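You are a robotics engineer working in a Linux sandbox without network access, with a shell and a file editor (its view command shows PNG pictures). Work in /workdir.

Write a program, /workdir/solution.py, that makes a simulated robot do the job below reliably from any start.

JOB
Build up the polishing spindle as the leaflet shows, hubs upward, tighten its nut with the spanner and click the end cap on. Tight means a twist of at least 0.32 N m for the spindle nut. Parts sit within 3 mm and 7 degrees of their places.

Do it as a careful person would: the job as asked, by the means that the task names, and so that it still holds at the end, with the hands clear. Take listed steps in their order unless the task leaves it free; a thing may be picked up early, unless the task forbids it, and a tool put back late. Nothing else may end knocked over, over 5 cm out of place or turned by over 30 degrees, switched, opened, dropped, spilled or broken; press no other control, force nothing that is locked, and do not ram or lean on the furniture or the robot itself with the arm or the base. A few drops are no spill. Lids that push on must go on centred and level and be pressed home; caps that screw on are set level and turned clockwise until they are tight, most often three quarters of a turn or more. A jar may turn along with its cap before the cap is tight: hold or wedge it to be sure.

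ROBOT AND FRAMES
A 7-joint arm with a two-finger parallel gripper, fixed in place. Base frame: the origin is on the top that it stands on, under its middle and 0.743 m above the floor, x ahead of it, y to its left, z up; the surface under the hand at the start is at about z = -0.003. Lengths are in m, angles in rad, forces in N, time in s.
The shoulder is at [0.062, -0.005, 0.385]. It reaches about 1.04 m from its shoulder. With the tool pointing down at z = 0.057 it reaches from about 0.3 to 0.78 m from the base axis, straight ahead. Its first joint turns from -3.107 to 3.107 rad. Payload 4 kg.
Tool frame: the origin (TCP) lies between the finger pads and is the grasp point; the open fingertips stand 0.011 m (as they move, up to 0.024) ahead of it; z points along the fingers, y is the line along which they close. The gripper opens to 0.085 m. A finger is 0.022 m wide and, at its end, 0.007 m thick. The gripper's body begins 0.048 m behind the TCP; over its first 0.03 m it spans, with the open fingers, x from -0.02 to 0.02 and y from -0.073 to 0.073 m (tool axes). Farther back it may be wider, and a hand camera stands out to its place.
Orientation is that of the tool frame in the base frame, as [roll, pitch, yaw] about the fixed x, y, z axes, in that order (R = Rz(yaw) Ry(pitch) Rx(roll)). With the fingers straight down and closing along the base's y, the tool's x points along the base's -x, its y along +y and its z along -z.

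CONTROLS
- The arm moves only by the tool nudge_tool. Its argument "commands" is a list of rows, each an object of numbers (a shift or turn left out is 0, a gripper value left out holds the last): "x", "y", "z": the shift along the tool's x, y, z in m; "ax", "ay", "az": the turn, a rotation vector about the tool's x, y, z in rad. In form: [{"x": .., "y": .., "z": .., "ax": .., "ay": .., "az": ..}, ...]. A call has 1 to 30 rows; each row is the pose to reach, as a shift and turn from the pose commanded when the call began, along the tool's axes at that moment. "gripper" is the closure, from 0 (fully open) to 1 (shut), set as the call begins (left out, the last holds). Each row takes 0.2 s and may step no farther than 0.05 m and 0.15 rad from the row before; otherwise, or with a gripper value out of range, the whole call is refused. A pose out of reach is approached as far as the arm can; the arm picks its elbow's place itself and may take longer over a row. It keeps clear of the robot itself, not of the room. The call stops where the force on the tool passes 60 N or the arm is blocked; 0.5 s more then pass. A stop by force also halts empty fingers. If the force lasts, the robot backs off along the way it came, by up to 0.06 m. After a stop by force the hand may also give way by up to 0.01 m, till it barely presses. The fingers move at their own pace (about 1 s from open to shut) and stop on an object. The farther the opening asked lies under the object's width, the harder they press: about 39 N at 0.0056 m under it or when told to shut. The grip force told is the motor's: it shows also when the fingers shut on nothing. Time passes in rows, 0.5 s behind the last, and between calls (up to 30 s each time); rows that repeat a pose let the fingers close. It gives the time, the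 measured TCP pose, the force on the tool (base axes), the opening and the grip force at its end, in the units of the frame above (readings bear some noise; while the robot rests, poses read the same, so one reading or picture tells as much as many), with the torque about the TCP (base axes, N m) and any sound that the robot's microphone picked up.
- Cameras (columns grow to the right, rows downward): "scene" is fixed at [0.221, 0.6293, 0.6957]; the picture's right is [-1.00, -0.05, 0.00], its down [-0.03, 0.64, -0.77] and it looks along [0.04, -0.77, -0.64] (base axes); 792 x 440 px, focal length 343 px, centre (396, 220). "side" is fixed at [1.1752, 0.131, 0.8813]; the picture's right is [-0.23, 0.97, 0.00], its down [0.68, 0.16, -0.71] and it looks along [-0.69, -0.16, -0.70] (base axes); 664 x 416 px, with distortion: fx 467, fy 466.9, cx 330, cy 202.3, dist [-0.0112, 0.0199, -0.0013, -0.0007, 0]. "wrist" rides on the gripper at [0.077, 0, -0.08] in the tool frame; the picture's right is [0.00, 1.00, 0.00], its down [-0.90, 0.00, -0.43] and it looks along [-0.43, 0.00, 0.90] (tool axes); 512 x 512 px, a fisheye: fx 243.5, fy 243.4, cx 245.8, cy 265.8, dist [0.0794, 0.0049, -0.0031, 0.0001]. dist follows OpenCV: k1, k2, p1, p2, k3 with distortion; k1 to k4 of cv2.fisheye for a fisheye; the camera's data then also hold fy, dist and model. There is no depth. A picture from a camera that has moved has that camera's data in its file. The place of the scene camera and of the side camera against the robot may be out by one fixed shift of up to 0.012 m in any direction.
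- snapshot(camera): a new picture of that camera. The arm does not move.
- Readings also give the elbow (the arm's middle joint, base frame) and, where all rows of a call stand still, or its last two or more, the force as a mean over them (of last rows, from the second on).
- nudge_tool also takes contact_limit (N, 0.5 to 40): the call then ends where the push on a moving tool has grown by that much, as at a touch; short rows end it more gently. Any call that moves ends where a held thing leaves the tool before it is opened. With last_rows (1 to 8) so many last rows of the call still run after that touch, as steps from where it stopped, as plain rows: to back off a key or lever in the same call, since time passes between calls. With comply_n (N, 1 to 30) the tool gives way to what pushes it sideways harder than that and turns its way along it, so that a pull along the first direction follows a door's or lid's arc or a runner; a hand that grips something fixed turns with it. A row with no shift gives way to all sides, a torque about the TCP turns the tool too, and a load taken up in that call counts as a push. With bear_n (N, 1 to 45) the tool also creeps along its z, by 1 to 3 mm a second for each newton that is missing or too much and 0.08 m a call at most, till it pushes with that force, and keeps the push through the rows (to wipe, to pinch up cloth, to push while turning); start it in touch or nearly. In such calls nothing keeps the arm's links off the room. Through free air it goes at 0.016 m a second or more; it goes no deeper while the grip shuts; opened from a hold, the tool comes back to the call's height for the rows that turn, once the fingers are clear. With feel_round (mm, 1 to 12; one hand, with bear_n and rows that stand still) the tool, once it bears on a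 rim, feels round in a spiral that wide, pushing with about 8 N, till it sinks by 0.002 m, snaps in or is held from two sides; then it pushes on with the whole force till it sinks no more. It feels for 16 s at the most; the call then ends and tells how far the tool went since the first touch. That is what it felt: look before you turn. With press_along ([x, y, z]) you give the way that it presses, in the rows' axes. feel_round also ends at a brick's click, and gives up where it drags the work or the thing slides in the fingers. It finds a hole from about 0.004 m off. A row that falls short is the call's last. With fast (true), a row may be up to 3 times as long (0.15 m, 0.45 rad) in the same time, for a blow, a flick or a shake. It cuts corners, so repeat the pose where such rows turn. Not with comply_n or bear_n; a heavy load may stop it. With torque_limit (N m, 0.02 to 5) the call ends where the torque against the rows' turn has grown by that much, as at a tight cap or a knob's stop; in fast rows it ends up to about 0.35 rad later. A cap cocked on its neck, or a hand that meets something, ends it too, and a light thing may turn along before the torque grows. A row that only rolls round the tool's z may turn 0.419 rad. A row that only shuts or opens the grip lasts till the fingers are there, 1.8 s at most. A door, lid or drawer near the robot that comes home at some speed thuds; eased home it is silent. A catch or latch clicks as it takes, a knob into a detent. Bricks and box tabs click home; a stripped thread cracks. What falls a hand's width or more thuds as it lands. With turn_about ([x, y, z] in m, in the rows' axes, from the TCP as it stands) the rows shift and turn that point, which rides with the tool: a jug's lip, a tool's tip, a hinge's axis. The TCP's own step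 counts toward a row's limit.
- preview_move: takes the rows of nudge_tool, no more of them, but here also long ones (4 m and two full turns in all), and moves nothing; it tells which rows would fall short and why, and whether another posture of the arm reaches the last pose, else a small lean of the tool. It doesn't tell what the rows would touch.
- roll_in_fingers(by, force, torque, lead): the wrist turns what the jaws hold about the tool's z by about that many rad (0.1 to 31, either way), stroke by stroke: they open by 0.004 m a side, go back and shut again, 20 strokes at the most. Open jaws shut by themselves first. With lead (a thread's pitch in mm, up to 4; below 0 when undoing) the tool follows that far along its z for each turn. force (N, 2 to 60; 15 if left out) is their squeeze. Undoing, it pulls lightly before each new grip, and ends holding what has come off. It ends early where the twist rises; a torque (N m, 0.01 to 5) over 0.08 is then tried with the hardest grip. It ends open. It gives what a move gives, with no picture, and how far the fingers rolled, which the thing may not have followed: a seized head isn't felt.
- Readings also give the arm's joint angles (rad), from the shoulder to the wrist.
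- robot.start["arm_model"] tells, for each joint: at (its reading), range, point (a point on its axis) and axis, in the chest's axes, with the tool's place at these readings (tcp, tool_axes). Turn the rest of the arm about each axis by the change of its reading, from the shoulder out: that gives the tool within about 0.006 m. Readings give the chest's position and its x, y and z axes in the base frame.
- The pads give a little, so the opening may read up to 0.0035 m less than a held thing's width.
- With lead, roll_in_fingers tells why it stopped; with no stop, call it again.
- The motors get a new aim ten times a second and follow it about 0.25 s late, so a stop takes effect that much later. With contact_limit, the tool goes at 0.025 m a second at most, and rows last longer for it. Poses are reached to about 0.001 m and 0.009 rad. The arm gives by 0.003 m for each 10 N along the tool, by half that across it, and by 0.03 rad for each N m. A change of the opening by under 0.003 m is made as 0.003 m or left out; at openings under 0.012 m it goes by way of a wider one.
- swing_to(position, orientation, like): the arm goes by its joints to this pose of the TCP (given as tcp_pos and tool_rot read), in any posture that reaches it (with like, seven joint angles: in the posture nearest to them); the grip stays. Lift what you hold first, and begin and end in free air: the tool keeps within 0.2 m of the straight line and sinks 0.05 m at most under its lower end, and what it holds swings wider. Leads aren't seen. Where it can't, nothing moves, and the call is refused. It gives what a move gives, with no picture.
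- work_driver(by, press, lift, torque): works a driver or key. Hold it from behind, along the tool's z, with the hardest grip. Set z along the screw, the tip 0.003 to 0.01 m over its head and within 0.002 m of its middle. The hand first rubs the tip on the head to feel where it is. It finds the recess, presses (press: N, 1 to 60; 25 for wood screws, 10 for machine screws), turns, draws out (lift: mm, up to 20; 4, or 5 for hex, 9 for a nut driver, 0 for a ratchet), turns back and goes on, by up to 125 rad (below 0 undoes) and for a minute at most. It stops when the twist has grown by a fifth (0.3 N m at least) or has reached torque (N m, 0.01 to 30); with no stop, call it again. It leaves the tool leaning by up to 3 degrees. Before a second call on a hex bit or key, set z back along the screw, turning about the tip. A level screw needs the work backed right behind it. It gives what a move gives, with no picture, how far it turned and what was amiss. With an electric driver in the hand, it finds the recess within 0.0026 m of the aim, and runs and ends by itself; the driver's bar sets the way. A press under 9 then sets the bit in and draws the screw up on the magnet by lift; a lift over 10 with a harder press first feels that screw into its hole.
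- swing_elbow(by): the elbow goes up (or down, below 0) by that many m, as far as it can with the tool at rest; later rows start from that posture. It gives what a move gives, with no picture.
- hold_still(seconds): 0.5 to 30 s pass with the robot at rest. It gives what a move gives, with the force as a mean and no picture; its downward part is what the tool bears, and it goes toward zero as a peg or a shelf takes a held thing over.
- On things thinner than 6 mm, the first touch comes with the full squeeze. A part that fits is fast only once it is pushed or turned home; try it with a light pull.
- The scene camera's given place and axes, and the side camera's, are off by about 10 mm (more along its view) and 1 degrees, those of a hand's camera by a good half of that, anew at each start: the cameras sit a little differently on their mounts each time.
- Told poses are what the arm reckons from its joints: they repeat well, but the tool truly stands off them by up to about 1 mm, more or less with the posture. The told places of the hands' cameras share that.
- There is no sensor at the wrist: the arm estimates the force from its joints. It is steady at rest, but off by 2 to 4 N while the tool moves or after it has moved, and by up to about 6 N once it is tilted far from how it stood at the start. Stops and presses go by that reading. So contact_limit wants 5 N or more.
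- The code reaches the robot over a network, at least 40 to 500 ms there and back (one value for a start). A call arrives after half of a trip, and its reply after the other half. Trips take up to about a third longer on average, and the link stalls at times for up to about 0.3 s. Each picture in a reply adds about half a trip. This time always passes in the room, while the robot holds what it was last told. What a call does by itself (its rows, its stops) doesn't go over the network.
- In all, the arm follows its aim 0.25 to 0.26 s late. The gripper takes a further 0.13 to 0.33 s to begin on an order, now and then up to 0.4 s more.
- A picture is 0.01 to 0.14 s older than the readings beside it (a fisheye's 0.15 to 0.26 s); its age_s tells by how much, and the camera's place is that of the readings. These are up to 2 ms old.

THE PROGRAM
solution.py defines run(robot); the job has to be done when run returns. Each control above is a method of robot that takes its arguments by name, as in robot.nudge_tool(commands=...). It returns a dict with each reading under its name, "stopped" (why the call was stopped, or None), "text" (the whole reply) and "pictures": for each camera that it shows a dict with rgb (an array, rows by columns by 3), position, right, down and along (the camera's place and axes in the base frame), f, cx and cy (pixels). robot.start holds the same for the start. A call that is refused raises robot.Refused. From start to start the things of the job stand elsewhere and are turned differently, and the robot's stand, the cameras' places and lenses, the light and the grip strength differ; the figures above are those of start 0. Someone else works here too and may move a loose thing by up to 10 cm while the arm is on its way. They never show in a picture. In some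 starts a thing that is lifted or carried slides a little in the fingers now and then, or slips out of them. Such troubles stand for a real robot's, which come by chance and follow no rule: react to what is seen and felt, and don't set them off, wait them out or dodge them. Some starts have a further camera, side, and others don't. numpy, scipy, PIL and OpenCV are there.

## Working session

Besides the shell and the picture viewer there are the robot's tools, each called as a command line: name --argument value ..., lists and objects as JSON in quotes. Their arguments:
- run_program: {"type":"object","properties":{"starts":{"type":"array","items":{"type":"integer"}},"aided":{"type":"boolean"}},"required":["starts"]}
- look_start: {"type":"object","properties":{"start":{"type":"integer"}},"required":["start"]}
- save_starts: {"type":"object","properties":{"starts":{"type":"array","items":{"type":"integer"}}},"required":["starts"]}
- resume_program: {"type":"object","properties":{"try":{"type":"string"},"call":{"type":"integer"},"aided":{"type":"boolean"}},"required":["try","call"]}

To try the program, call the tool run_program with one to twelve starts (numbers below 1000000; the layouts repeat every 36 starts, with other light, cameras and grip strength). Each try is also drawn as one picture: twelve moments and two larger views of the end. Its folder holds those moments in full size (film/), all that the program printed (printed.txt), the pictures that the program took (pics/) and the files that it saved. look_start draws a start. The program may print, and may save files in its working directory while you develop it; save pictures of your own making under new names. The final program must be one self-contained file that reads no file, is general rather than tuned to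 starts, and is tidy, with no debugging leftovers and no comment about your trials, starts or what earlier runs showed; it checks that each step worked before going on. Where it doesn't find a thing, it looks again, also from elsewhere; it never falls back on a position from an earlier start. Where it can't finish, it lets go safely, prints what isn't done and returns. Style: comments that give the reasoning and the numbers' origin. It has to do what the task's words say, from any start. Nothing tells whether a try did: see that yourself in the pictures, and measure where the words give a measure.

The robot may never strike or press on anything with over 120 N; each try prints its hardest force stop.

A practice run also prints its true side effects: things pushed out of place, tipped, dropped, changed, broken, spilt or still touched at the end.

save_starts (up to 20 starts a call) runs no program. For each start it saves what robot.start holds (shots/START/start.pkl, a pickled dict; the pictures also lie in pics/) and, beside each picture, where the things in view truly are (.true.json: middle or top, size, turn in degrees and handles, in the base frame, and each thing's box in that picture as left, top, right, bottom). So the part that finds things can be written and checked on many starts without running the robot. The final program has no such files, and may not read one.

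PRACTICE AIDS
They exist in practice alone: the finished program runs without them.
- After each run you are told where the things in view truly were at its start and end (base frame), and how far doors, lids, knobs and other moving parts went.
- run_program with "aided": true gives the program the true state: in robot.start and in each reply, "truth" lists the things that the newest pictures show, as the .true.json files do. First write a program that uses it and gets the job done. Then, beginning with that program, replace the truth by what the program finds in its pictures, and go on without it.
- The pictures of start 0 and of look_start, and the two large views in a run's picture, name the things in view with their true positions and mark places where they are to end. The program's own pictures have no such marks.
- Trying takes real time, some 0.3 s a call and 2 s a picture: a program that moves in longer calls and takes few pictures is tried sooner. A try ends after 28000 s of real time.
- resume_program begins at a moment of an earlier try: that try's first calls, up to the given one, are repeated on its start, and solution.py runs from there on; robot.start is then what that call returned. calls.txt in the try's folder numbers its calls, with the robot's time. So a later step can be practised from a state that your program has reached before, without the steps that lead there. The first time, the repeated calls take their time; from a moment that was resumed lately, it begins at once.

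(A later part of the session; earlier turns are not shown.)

```bash
cd /workdir; wc -l src/*; cat mk.sh; cat src/70_spanner*
```

```text
   70 src/00_head.py
   53 src/05_things.py
   63 src/10_kin.py
  130 src/12_hand.py
  176 src/20_view.py
  197 src/25_find.py
  228 src/40_room.py
  203 src/50_eyes.py
  264 src/60_parts.py
  179 src/70_spanner.py
   66 src/80_job.py
 1629 total
#!/bin/sh
cd /workdir; cat src/*.py "$@" > solution.py; python -m py_compile solution.py
# ---------------------------------------------------------------- the spanner

# As read. The readings' errors (4 N on a lever of 0.1 m, and 0.3 N m) leave well over 0.32 N m.
TIGHT = 1.2
# Places of the slot against the nut, see at_nut: in sight of it, on it, and just off it.
BEFORE, ON, OFF = np.array([[-0.045, 0, 0.012], [-0.002, 0, -0.008], [-0.026, 0, -0.008]])


class Tightener:
    """Works with the spanner's open end, which points the way the camera looks.

    While it is held, pivot (between the pads), slot and axes tell its pose in tool axes;
    side is -1 if it has been turned over."""

    def __init__(self, arm, room, eyes):
        self.arm, self.room, self.eyes = arm, room, eyes
        self.held = self.tight = False
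        self.home = self.pivot = self.slot = self.axes = self.side = self.nut_top = None

    @property
    def middle(self):
        return self.slot - self.axes @ (SLOT * [1, self.side, 1])

    def slot_axes(self, side):
        return self.axes @ about(2, np.pi + side * SLOT_ANGLE)

    def balls(self):
        x = np.linspace(-0.1, 0.1, 11)
        return np.column_stack([self.middle + np.outer(x, self.axes[:, 0]), np.where(x < -0.07, 0.024, 0.017)])

    def follow_slot(self):
        """Look how the spanner has tipped or slid between the pads. Gives the picture."""
        arm, view = self.arm, self.eyes.picture()
        for reach in (0.015, 0.003):
            fits = []
            for side in (1, -1):
                axes = arm.axes @ self.slot_axes(side)
                way = arm.place + arm.axes @ self.slot - view.place
                outline = tuple(points @ axes.T for points in head_outline())
                fits += [(view.match(view.place + far * way, outline, reach), far * length(way), side) for far in (1, 0.94, 1.06)]
            match, distance, self.side = max(fits, key=lambda fit: quality(fit[0]))
            if quality(match) < 0.35:
                raise Trouble("the spanner has shifted in the fingers")
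            seen = (view.place + view.ray(match.pixel) * distance / match.size - arm.place) @ arm.axes
            old, new = self.slot - self.pivot, seen - self.pivot
            self.slot, self.axes = seen, turn(np.cross(old, new) / (old @ new)) @ self.axes
        return view

    # -------- to and from its rest

    def ways_down(self, p, R):
        """Plans and poses from free air to just over a pose at its rest. The open end may lie under
        the stand's plate, so that the way has a level stretch."""
        shifts = np.vstack([np.zeros(3)] + [circle(radius, 12)[0] for radius in (0.04, 0.08, 0.12, 0.16)])
        poses = [(p + share * shifts + height * UP, np.tile(R, (len(shifts), 1, 1))) for share, height in
                 ((1, 0.16), (1, 0.125), (1, 0.09), (1, 0.055), (1, 0.02), (0.6, 0.02), (0.3, 0.02), (0, 0.02))]
        balls = np.vstack([hand_balls(0.02), self.balls()])
        cost = 10 * length(shifts) + 20 * np.maximum(0.04 - self.room.inside_bench(p + shifts), 0)
        return self.room.plans(self.arm.joints, poses, balls, self.room.solids(), cost), poses

    def take(self):
        arm, room, eyes = self.arm, self.room, self.eyes
        eyes.find_spanner()
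        lying = room.spanner
        leans, along = (a.ravel() for a in np.meshgrid([0.3, 0.5, 0.7, 0.85, 0.95], [BALANCE, 0.004, 0.016]))
        R = hand_axes(lying.way + np.pi + 0 * leans, leans)
        grip = lying.middle + np.outer(along, level(lying.way))
        # The fingertips reach 8 mm under the handle's middle, which is still over the rest's spine.
        p = grip - 0.008 * UP - np.einsum("nij,nj->ni", R, pad_point(leans, 0.018))
        out = 0.02 * UP - 0.03 * R[:, :, 2]
        arm.jaws(0.036)
        plans = room.plans(arm.joints, [(p + share * out, R) for share in (1, 0.5, 0)], hand_balls(0.036) + [0, 0, 0, 0.005],
                           room.solids(lying), 2 * np.abs(leans - 0.5) + 40 * (along - BALANCE))
        index = travel(arm, room, plans).index
        p, R, grip, out = p[index], R[index], grip[index], out[index]
        if quality(eyes.picture().match(lying.middle, handle_outline(lying.way), 0.004)) < 0.4:
            raise Trouble("the spanner is not where it was seen")

        arm.line(p + 0.018 * UP, R)
        for depth in (0, 0.008):        # off its rest, it lies lower
            arm.line(p - depth * UP, R, step=0.003, contact_limit=8)
            arm.jaws(0)
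            if 0.014 < arm.opening < 0.022:
                break
            arm.jaws(0.036)
        else:
            arm.line(p + out, R)
            raise Trouble("the fingers did not get hold of the spanner")
        self.held, self.home, room.spanner = True, self.home or lying, None
        self.side, self.axes, self.pivot = 1, R.T @ about(2, lying.way), (grip - p) @ R
        self.slot = (lying.middle - p) @ R + self.axes @ SLOT
        plans, poses = self.ways_down(p, R)
        if not plans:
            raise Trouble("there is no room to lift the spanner")
        for places, _ in (poses[-1], poses[4], poses[0]):
            arm.line(places[plans[0].index], R, step=0.012)

    def put_back(self):
        arm, room, home = self.arm, self.room, self.home
        R = about(2, home.way) @ self.axes.T
        plans, poses = self.ways_down(home.middle - R @ self.middle, R)
        index = travel(arm, room, plans, self.balls()).index
        arm.line(poses[4][0][index], R, step=0.012)
        arm.line(poses[-1][0][index], step=0.005, contact_limit=12)
        arm.line(home.middle - R @ self.middle, R, step=0.003, contact_limit=8)
        arm.jaws(0.036)
        self.held, room.spanner = False, home
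        arm.shift(0.02 * UP)
        arm.shift(-0.04 * R[:, 2])

    # -------- at the nut

    def at_nut(self, direction, offset, roll=0.0):
        """The tool's pose with the slot opening in a direction and its right jaw's lower inner edge
        at an offset, in the slot's axes, from the middle of the upper edge of the nut's right flat."""
        axes = self.slot_axes(self.side)
        R = about(2, direction) @ about(0, roll) @ axes.T
        edge = self.slot + axes @ [0, -SLOT_HALF, -JAW_HALF]
        return self.nut_top + about(2, direction) @ (offset - np.array([0, NUT.radius, 0])) - R @ edge, R

    def face_nut(self):
        """Bring the slot before the nut and look at both. Gives the direction of one of its corners."""
        arm, room = self.arm, self.room
        self.nut_top = room.spindle + NUT_TOP * UP
        poses = [self.at_nut(HEADINGS, BEFORE + 0.04 * UP)]
        poses += [self.at_nut(HEADINGS + angle, ON, roll) for angle, roll in ((0.5, 0.35), (0, 0), (-0.5, 0.35), (-0.9, 0), (-1.3, 0))]
        plans = room.plans(arm.joints, poses, hand_balls(arm.opening), room.solids())
        direction = HEADINGS[travel(arm, room, plans, self.balls()).index]
        self.follow_slot()
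        arm.line(*self.at_nut(direction, BEFORE), step=0.01)
        view = self.follow_slot()
        match, _ = match_part(view, NUT, self.nut_top, 0.002)
        self.nut_top = view.on_level(match.pixel, self.nut_top[2])
        return direction + wrap(nut_angle(view, self.nut_top) + np.pi / 6 - direction, np.pi / 3)

    def engage(self, direction):
        """The slot has 0.4 mm of play, less than the arm's error. So it comes down rolled over, lays
        the low jaw against its flat, and unrolls: the other jaw then falls beside the nut."""
        arm = self.arm
        arm.line(*self.at_nut(direction, [OFF[0], -0.002, 0.004], 0.35), step=0.008)
        arm.line(*self.at_nut(direction, [ON[0], -0.002, 0.003], 0.35), step=0.004, rest=1)
        way = [([ON[0], -0.002, z], 0.35) for z in np.linspace(0.002, -0.0035, 4)]
        way += [([ON[0], y, -0.0035], 0.35) for y in np.linspace(-0.001, 0.002, 5)]
        way += [([ON[0], 0.002, -0.0035], roll) for roll in np.linspace(0.35, 0, 14)]
        way += [([ON[0], 0, -0.004], 0)] * 3
        # A wiggle lets it sink; a straight push would only tip it in the fingers.
        way += [([ON[0] + 0.0015 * np.sin(n), 0.0005 * np.sin(1.7 * n), z], 0)
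                for n, z in enumerate(np.linspace(-0.004, ON[2], 13))]
        arm.through([self.at_nut(direction, *step) for step in way + [(ON, 0)] * 3])

    def twist(self):
        """What the tool feels, as a torque about the spindle."""
        return np.cross(self.arm.place - self.nut_top, self.arm.force)[2] + self.arm.reply["ft_torque"][2]

    def stroke(self):
        """Put the open end on the nut, pull clockwise until it is tight, and come off again."""
        direction = self.face_nut()
        self.engage(direction)
        idle = self.twist()
        for _ in range(23):     # of 2 degrees; from finger-tight, the nut has about 25 to go
            direction -= 0.035
            self.arm.line(*self.at_nut(direction, ON), rest=2)
            if self.twist() - idle > TIGHT:
                self.tight = True
                break
        for offset in (ON, OFF, BEFORE + 0.04 * UP):        # eased back first, to free the jaws
            self.arm.line(*self.at_nut(direction + 0.06, offset), step=0.004)

    def tighten(self):
        self.take()
        for _ in range(5):
            if not self.tight:
                self.stroke()
        self.follow_slot()
        self.put_back()
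        if not self.tight:
            raise Trouble("the spanner met no resistance")
```

run_program --starts '[]'

```text
refused: 1 to 12 whole numbers below 1000000
```

```bash
cd /workdir; cat src/00* src/05* src/10* src/12* src/20*
```

```text
"""Build up the polishing spindle, tighten its nut with the spanner, click the cap on."""
from collections import namedtuple

import cv2
import numpy as np
from scipy import ndimage
from scipy.optimize import least_squares
from scipy.spatial.transform import Rotation

UP = np.array([0.0, 0.0, 1.0])
OPEN = 0.0855      # the jaws' opening at a closure of 0


class Trouble(Exception):
    """A step did not work out."""


class Slipped(Trouble):
    """What the hand held has left it."""


# ---------------------------------------------------------------- geometry

def turn(vector):
    """Rotation matrix (or a stack of them) of a rotation vector."""
    return Rotation.from_rotvec(vector).as_matrix()


def turn_vector(matrix):
    return Rotation.from_matrix(matrix).as_rotvec()


def about(axis, angle):
    """Rotation about coordinate axis 0, 1 or 2; angle may be an array."""
    return turn(np.multiply.outer(angle, np.eye(3)[axis]))


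def level(angle):
    """Level unit vector(s) with this bearing."""
    angle = np.asarray(angle, float)
    return np.stack([np.cos(angle), np.sin(angle), 0 * angle], -1)


def bearing(vector):
    return np.arctan2(vector[..., 1], vector[..., 0])


def length(vector):
    return np.linalg.norm(vector, axis=-1)


def apart(a, b):
    """Distance as seen from above."""
    return length(np.asarray(a)[..., :2] - np.asarray(b)[..., :2])


def wrap(angle, period=2 * np.pi):
    return (angle + period / 2) % period - period / 2


def at_height(point, z):
    return np.array([point[0], point[1], z])


def hand_axes(heading, lean):
    """Tool axes with level jaws. The camera is on the side of the heading; with lean > 0 the
    fingers point that way too, which brings the camera on top."""
    return about(2, heading) @ about(1, -np.asarray(lean, float)) @ np.diag([1.0, -1.0, -1.0])


# ---------------------------------------------------------------- the things
# Sizes and colours of the kit, as measured in calibrated pictures of the wrist camera.

# radius, height: the top face, whose side is where the part is gripped (a wheel's hub).
# rim, rim_height: the widest portion. tint: the top's colour against the bench, see View.
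Kind = namedtuple("Kind", "name radius height rim rim_height tint")
COLLAR = Kind("shaft collar", 0.019, 0.012, 0.019, 0.012, (-0.9, -0.16, -0.23))
FLANGE = Kind("flange", 0.026, 0.009, 0.026, 0.009, (0.58, -0.15, -0.2))
SPACER = Kind("spacer", 0.012, 0.018, 0.012, 0.018, (0.2, 0.05, 0.85))
WASHER = Kind("thrust washer", 0.015, 0.008, 0.015, 0.008, (0.0, 0.1, 0.78))
FELT = Kind("felt wheel", 0.02, 0.028, 0.048, 0.016, (0.43, 0.07, 0.13))
BRUSH = Kind("brush wheel", 0.02, 0.028, 0.05, 0.016, (-0.09, 0.83, -0.14))
MOP = Kind("mop wheel", 0.02, 0.028, 0.05, 0.016, (-0.04, -0.49, -0.7))
NUT = Kind("spindle nut", 0.0095, 0.010, 0.011, 0.010, (0.3, -0.13, -0.17))
CAP = Kind("end cap", 0.011, 0.019, 0.011, 0.019, (0.0, 0.68, 0.38))
KINDS = [COLLAR, FLANGE, SPACER, WASHER, FELT, BRUSH, MOP, NUT, CAP]
WHEELS = [FELT, BRUSH, MOP]
BORE = 0.0064
SURE = 0.45        # sightings that score less may be look-alikes

# Steps 2 to 14 of the leaflet; 15 is the nut and 16 the cap.
STACK = [COLLAR, FLANGE, FELT, FLANGE, SPACER, FLANGE, BRUSH, FLANGE, SPACER,
         FLANGE, MOP, FLANGE, WASHER]

# The spindle, with heights over the bench.
PLATE_HALF, PLATE_TOP, PLATE_TINT = 0.055, 0.010, (-0.05, -0.25, -0.19)
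BOLT_CIRCLE, BOLT_RADIUS, BOLT_TOP = 0.0594, 0.0052, 0.014
SEAT_RADIUS, SEAT = 0.014, 0.030
THREAD_TOP, NUT_TOP, CAP_FOOT, TIP = 0.233, 0.234, 0.2395, 0.248
PITCH = 1.75       # mm, the coarse pitch of M12, whose nut is 19 mm across the flats

# The spanner, about the middle of its handle, with x toward the ring and z up.
Spanner = namedtuple("Spanner", "middle way score")      # as it lies; way is the bearing of its ring
SPANNER_HEIGHT = 0.0145            # of that middle over the bench, when it lies on its rest
RING, RING_TOP, RING_RADIUS, RING_WALL = 0.1025, 0.0055, 0.012, 0.0027
HANDLE = ([-0.055, 0, 0.06, 0.075], [0.0104, 0.009, 0.008, 0.0084])     # x, and half the width
BALANCE = -0.008                   # x of its centre of weight
SLOT, SLOT_ANGLE = np.array([-0.1012, -0.004, 0]), np.radians(16)      # a nut's place in the open end
SLOT_HALF, JAW_HALF = 0.0097, 0.0042                                    # half the slot's width and depth

# The leaflet is a board that leans back from its lower edge.
BOARD_HALF, BOARD_TOP, BOARD_LEAN = 0.21, 0.265, 0.55


class Part:
    """A loose part. place is the middle of its underside, score how sure the sighting is,
    and grain the size of a pixel in it."""

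    def __init__(self, kind, place, angle=0.0, score=1.0, grain=0.0):
        self.kind, self.place, self.angle = kind, np.array(place, float), angle
        self.score, self.grain = score, grain


# ---------------------------------------------------------------- the arm

class Kinematics:
    """The arm as robot.start describes it. All methods take stacks of postures or poses."""

    def __init__(self, start):
        model = start["arm_model"]
        chest, axes = np.array(start["chest position"]), np.array(start["chest axes"])
        self.at, self.range = np.array(model["at"]), np.array(model["range"])
        self.points = np.array(model["point"]) @ axes + chest
        self.axes = np.array(model["axis"]) @ axes
        self.axes /= length(self.axes)[:, None]
        self.tcp = np.array(model["tcp"]) @ axes + chest
        self.tool = turn(turn_vector((np.array(model["tool_axes"]) @ axes).T))
        self.shoulder = at_height(self.points[0], self.points[1, 2])
        self.upper = length(self.points[3] - self.points[1])
        self.fore = length(self.points[5] - self.points[3])
        self.hand = length(self.tcp - self.points[5])

    def forward(self, q):
        """TCP, tool axes, and a point and an axis for each joint."""
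        R, shift = np.tile(np.eye(3), (len(q), 1, 1)), np.zeros((len(q), 3))
        points, axes = [], []
        for point, axis, change in zip(self.points, self.axes, (q - self.at).T):
            points.append(R @ point + shift)
            axes.append(R @ axis)
            R = R @ turn(np.outer(change, axis))
            shift = points[-1] - R @ point
        return R @ self.tcp + shift, R @ self.tool, np.stack(points, 1), np.stack(axes, 1)

    def follow(self, q, p, R):
        """The postures nearest to q that reach the poses, and which of them are usable."""
        q = q.copy()
        for _ in range(10):
            tcp, tool, points, axes = self.forward(q)
            error = np.hstack([p - tcp, 0.3 * turn_vector(R @ tool.transpose(0, 2, 1))])
            if np.abs(error).max() < 1e-4:
                break
            Jt = np.dstack([np.cross(axes, tcp[:, None] - points), 0.3 * axes])
            damped = Jt.transpose(0, 2, 1) @ Jt + 1e-4 * np.eye(6)
            step = (Jt @ np.linalg.solve(damped, error[..., None]))[..., 0]
            q += step / np.maximum(1, np.abs(step).max(1) / 0.4)[:, None]
        # The margin to the joint ends leaves room for corrections made on the spot.
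        inside = (q > self.range[:, 0] + 0.07) & (q < self.range[:, 1] - 0.07)
        return q, (length(error) < 1e-3) & inside.all(1)

    def postures(self, p, R, wrist):
        """Elbow-up postures for the poses; wrist (+1 or -1) is the sign of the wrist's bend."""
        reach = p - self.hand * R[:, :, 2] - self.shoulder
        a, b = self.upper, self.fore
        q = np.zeros((len(p), 7))
        q[:, 0] = bearing(reach)
        q[:, 3] = np.arccos(np.clip((length(reach) ** 2 - a * a - b * b) / (2 * a * b), -1, 0.999))
        q[:, 1] = (np.arctan2(length(reach[:, :2]), reach[:, 2])
                   - np.arctan2(b * np.sin(q[:, 3]), a + b * np.cos(q[:, 3])))
        forearm = about(2, q[:, 0]) @ about(1, q[:, 1] + q[:, 3])
        rest = forearm.transpose(0, 2, 1) @ R @ np.diag([-1.0, -1.0, 1.0])
        q[:, 4] = -np.arctan2(wrist * rest[:, 1, 2], wrist * rest[:, 0, 2])
        q[:, 5] = wrist * np.arccos(np.clip(rest[:, 2, 2], -1, 1))
        q[:, 6] = -np.arctan2(wrist * rest[:, 2, 1], -wrist * rest[:, 2, 0])
        return self.follow(q, p, R)


def fingertip(opening):
    """How far the fingertips stand ahead of the TCP (found by touching a flat top)."""
    return np.interp(opening, [0, 0.017, 0.034, 0.051, 0.060, 0.0685, 0.0853],
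                     [0.0238, 0.0242, 0.0233, 0.0210, 0.0191, 0.0168, 0.0108])


def box_of_balls(x, y, z, radius):
    """Balls (x, y, z, radius) that fill a box with these spans."""
    def ticks(low, high):
        if high - low <= 2 * radius:
            return [(low + high) / 2]
        return np.linspace(low + radius, high - radius, int(np.ceil((high - low) / (2 * radius))))
    return np.array([(a, b, c, radius) for a in ticks(*x) for b in ticks(*y) for c in ticks(*z)])


def hand_balls(opening):
    """The hand's outline in tool axes."""
    y, tip = opening / 2, fingertip(opening)
    finger = np.vstack([
        box_of_balls((-0.011, 0.011), (y, y + 0.008), (tip - 0.03, tip), 0.004),
        box_of_balls((-0.008, 0.008), (y + 0.004, y + 0.014), (tip - 0.04, tip - 0.006), 0.005),
        box_of_balls((-0.018, 0.018), (y, y + 0.03), (tip - 0.06, tip - 0.038), 0.011),
        box_of_balls((-0.02, 0.02), (0, 0.063 + y / 4), (-0.09, -0.04), 0.013)])
    return np.vstack([
        finger, finger * [1, -1, 1, 1],
        box_of_balls((-0.056, -0.032), (-0.02, 0.02), (-0.113, -0.075), 0.007),   # rear box
        box_of_balls((0.035, 0.078), (-0.047, 0.047), (-0.162, -0.133), 0.015),   # wrist module
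        [(0.083, 0, -0.092, 0.018), (0.055, 0, -0.105, 0.013)],                   # camera, bracket
        [(0, 0, z, 0.043) for z in np.arange(-0.125, -0.3, -0.03)]])


class Arm:
    """The robot's controls, with poses in the base frame."""

    def __init__(self, robot):
        self.robot = robot
        self.kin = Kinematics(robot.start)
        self.reply = robot.start
        self.snapped = False       # whether a catch has been heard to take
        self.aim, self.aim_axes = self.place, self.axes

    @property
    def place(self):
        return np.array(self.reply["tcp_pos"])

    @property
    def axes(self):
        return Rotation.from_euler("xyz", self.reply["tool_rot"]).as_matrix()

    @property
    def joints(self):
        return np.array(self.reply["joint angles"])

    @property
    def opening(self):
        return self.reply["opening"]

    @property
    def force(self):
        return np.array(self.reply.get("mean force", self.reply["wrist_force"]))

    def call(self, control, **arguments):
        """A control after which the tool's aim is simply where it stands."""
        self.reply = getattr(self.robot, control)(**arguments)
        self.aim, self.aim_axes = self.place, self.axes
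        self.snapped |= "heard: snap" in self.reply["text"]
        if "left the tool" in (self.reply["stopped"] or ""):
            raise Slipped("it slipped out of the fingers")
        return self.reply

    def through(self, poses, **options):
        """Run one row for each pose; tells whether it got to the end."""
        for first in range(0, len(poses), 30):
            batch = poses[first:first + 30]
            rows = [dict(zip(("x", "y", "z", "ax", "ay", "az"),
                             np.r_[(p - self.aim) @ self.aim_axes, turn_vector(self.aim_axes.T @ R)].tolist()))
                    for p, R in batch]
            reply = self.call("nudge_tool", commands=rows, **options)
            if reply["stopped"] or "out of reach" in reply["text"]:
                return False
            if "comply_n" not in options and "bear_n" not in options:
                self.aim, self.aim_axes = batch[-1]
        return True

    def line(self, place, axes=None, step=0.02, rest=0, **options):
        """Go straight to a pose, and stand there for rest rows."""
        way = np.asarray(place, float) - self.aim
        swing = turn_vector(self.aim_axes.T @ (self.aim_axes if axes is None else axes))
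        count = int(max(length(way) / step, length(swing) / 0.1)) + 1
        shares = np.minimum(np.arange(1, count + 1 + rest) / count, 1)
        return self.through([(self.aim + s * way, self.aim_axes @ turn(s * swing)) for s in shares], **options)

    def shift(self, way, **options):
        return self.line(self.aim + way, **options)

    def jaws(self, opening):
        self.line(self.aim, gripper=float(np.clip(1 - opening / OPEN, 0, 1)))

    def rest(self):
        self.call("hold_still", seconds=0.5)

    def swing_toward(self, q):
        """Swing as much of the straight way through joint space as swing_to takes; gives that share."""
        start = self.joints
        for share in (1, 0.7, 0.5, 0.35, 0.2):
            way = np.linspace(start, start + share * (q - start), 9)
            tcp, tool, _, _ = self.kin.forward(way)
            # It keeps the tool near the straight line, and would take a way of its own otherwise.
            if length(tcp - np.linspace(tcp[0], tcp[-1], 9)).max() < 0.15:
                try:
                    self.call("swing_to", position=tcp[-1].tolist(), like=way[-1].tolist(),
                              orientation=Rotation.from_matrix(tool[-1]).as_euler("xyz").tolist())
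                    return share
                except self.robot.Refused:
                    continue
        # Close to the stand it refuses all swings, but takes rows.
        share = min(1, 0.4 / (np.abs(q - start).max() + 1e-6))
        self.through(list(zip(*self.kin.forward(np.linspace(start, start + share * (q - start), 16))[:2])))
        return share

    def swing(self, q):
        for _ in range(15):
            share = self.swing_toward(q)
            if self.reply["stopped"]:
                break
            if share == 1:
                return
        raise Trouble(f"the arm did not get there ({self.reply['stopped']})")


# ---------------------------------------------------------------- pictures

def pixels(image, uv):
    """The image's values at (column, row) places of any shape."""
    flat = np.asarray(uv, np.float32).reshape(len(uv), -1, 2)
    values = cv2.remap(image, flat, None, cv2.INTER_LINEAR)
    return values.reshape(uv.shape[:-1] + image.shape[2:])


class View:
    """A picture of the wrist camera.

    mount is the correction to the camera's told place (a shift and a rotation vector in its own
    axes). All views share the one array, so each calibration improves the older ones too.
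    tint holds log brightness, log red/green and log green/blue, each less that of the bench's
    wood nearby, which takes out exposure, colour cast and uneven light."""

    def __init__(self, picture, mount):
        self.mount = mount
        self.told_place = np.array(picture["position"])
        self.told_axes = np.column_stack([picture[k] for k in ("right", "down", "along")])
        self.focal = np.array([picture["f"], picture["fy"]])
        self.centre = np.array([picture["cx"], picture["cy"]])
        self.dist = np.array(picture["dist"], float)
        rgb = cv2.GaussianBlur(np.asarray(picture["rgb"], np.float32), (0, 0), 0.7)
        v, u = np.indices(rgb.shape[:2]) - self.centre[::-1, None, None]
        self.lit = (np.hypot(u, v) < 1.14 * self.focal[0]).astype(np.float32)
        # The open hand fills the picture from just below its middle, but for a gap.
        self.clear = self.lit * ((v < 25) | ((np.abs(u) < 55) & (v < 125)))

        log = np.log(rgb + 4)
        tint = np.dstack([log.mean(2), log[..., 0] - log[..., 1], log[..., 1] - log[..., 2]])
        smooth = cv2.GaussianBlur(tint, (0, 0), 1.2)
        # The finger links are a neutral grey; the wood is redder than they by this much.
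        links = (v > 150) & (v < 215) & (np.abs(np.abs(u) - 135) < 30)
        hue = np.median(smooth[links], 0)[1:] + [0.145, 0.24]
        for width in (1.5, 1.0, 1.0):
            wood = (length((smooth[..., 1:] - hue) / [0.06, 0.09]) < width) & (self.lit > 0)
            if wood.sum() > 500:
                hue = np.median(smooth[wood], 0)[1:]
        usual = np.r_[np.median(tint[wood if wood.any() else links, 0]), hue].astype(np.float32)
        self.wood = wood.astype(np.float32)
        weight = cv2.blur(self.wood, (91, 91))[..., None] + 0.02
        local = usual + cv2.blur((tint - usual) * self.wood[..., None], (91, 91)) / weight
        self.tint = tint - local
        even = rgb / np.exp(usual[0])
        self.slope_u = cv2.Scharr(even, -1, 1, 0, scale=1 / 32)
        self.slope_v = cv2.Scharr(even, -1, 0, 1, scale=1 / 32)

    @property
    def place(self):
        return self.told_place + self.told_axes @ self.mount[:3]

    @property
    def axes(self):
        return self.told_axes @ turn(self.mount[3:])

    def project(self, points):
        local = (points - self.place) @ self.axes
        off = length(local[..., :2]) + 1e-9
        angle = np.minimum(np.arctan2(off, local[..., 2]), 1.6)
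        bent = angle * np.polyval(np.r_[self.dist[::-1], 1], angle ** 2)
        return self.centre + self.focal * local[..., :2] * (bent / off)[..., None]

    def ray(self, uv):
        flat = (np.asarray(uv, float) - self.centre) / self.focal
        angle = bent = length(flat) + 1e-9
        for _ in range(12):
            angle = bent / np.polyval(np.r_[self.dist[::-1], 1], angle ** 2)
        local = np.concatenate([flat * (np.sin(angle) / bent)[..., None], np.cos(angle)[..., None]], -1)
        return local @ self.axes.T

    def on_level(self, uv, z):
        """Where the pixels' rays meet the level plane at height z."""
        ray = self.ray(uv)
        return self.place + ray * (z - self.place[2]) / np.minimum(ray[..., 2:], -1e-3)

    def pixel_size(self, points):
        """How much of a level surface at these points one pixel covers, at worst."""
        way = self.place - points
        return length(way) ** 2 / np.maximum(way[..., 2], 1e-3) / self.focal[0]

    def sees(self, points):
        return pixels(self.clear, self.project(np.atleast_2d(points))) > 0.5

    def likeness(self, tint, spread=None):
        """1 where a pixel has this tint, falling to 0 well before that of the wood."""
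        if spread is None:
            spread = np.r_[0.35, 0.045 + 0.15 * (np.hypot(*tint[1:]) + np.abs(tint[1:]))]
        off = (self.tint - np.float32(tint)) / np.float32(spread)
        return np.exp(-0.5 * (off ** 2).sum(2)) * self.lit

    def edge(self, uv, normal):
        """How strongly the colour changes across the normals."""
        return length(pixels(self.slope_u, uv) * normal[..., :1] + pixels(self.slope_v, uv) * normal[..., 1:])

    def trace(self, centre, outline):
        """Pixels and normals of an outline: points about centre, and their tangents."""
        points, tangents = outline
        uv = self.project(centre + points)
        along = self.project(centre + points + 1e-4 * tangents) - uv
        return uv, along[:, ::-1] * [1, -1] / length(along)[:, None]

    def votes(self, centre, outline, shifts=np.zeros((1, 2))):
        """How well an outline, shifted by so many pixels, lies on edges."""
        uv, normal = self.trace(centre, outline)
        edge = self.edge(uv + shifts[:, None], normal)
        return (edge / (edge + 0.12)).mean(1).squeeze()

    def match(self, centre, outline, reach):
        """Lay an outline on the picture's edges.

        It is tried at every shift within reach (m), then fitted to a fraction of a pixel.
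        Gives centre's pixel, the size against the expected one, and the share that lies on edges."""
        middle, (uv, normal) = self.project(centre), self.trace(centre, outline)
        n = int(np.ceil(reach * self.focal[0] / length(centre - self.place)))
        shifts = np.mgrid[-n:n + 1, -n:n + 1].reshape(2, -1).T
        shift = shifts[self.votes(centre, outline, shifts).argmax()]

        # On a small outline the search stays short, or it would jump to the next edge.
        span = np.clip(0.17 * length(uv - middle).max(), 1, 2)
        steps = np.linspace(-span, span, 17)
        rows = np.arange(len(uv))
        effect = np.column_stack([normal, ((uv - middle) * normal).sum(1)])
        fit = np.r_[shift, 0.0]
        for _ in range(2):
            now = uv + fit[:2] + fit[2] * (uv - middle)
            profile = self.edge(now[:, None] + steps[:, None] * normal[:, None], normal[:, None])
            peak = profile.argmax(1)
            crest = np.maximum(profile - 0.75 * profile[rows, peak, None], 0) + 1e-9
            crest *= np.abs(steps - steps[peak, None]) <= 1
            found = (crest * steps).sum(1) / crest.sum(1)
            sure = np.minimum(profile[rows, peak] / 0.1, 1) ** 2 * (np.abs(steps[peak]) < span)
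            change = np.zeros(3)
            for scatter in (1.5, 0.8, 0.5, 0.5):
                weight = sure / (1 + ((found - effect @ change) / scatter) ** 2)
                change = np.linalg.solve(effect.T * weight @ effect + np.diag([0.05, 0.05, 20]),
                                         effect.T * weight @ found)
            fit += change
        return Match(middle + fit[:2], 1 + fit[2], weight.mean())


Match = namedtuple("Match", "pixel size share")


def circle(radius, count=48, z=0.0):
    angles = np.arange(count) * 2 * np.pi / count
    return radius * level(angles) + z * UP, level(angles + np.pi / 2)


def hexagon(half_width, angle):
    """A nut's flats; angle is the bearing that one of them faces."""
    faces = np.repeat(angle + np.arange(6) * np.pi / 3, 6)
    along = np.tile(np.linspace(-0.42, 0.42, 6), 6)[:, None]
    tangents = level(faces + np.pi / 2)
    return half_width * (level(faces) + along * tangents), tangents


def joined(*outlines):
    return tuple(np.vstack(side) for side in zip(*outlines))


def grid(centre, half, step, z):
    """A level square of points; rows run along y and columns along x."""
    ticks = np.arange(-int(half / step), int(half / step) + 1) * step
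    x, y = np.meshgrid(centre[0] + ticks, centre[1] + ticks)
    return np.dstack([x, y, np.full_like(x, z)])


def ring_mean(image, inner, outer, step):
    """Mean of a top view over a ring about each of its points."""
    r = length(grid((0, 0), outer + step, step, 0))
    kernel = np.clip((outer - r) / step + 0.5, 0, 1) * np.clip((r - inner) / step + 0.5, 0, 1)
    return cv2.filter2D(image, -1, kernel / kernel.sum())
```

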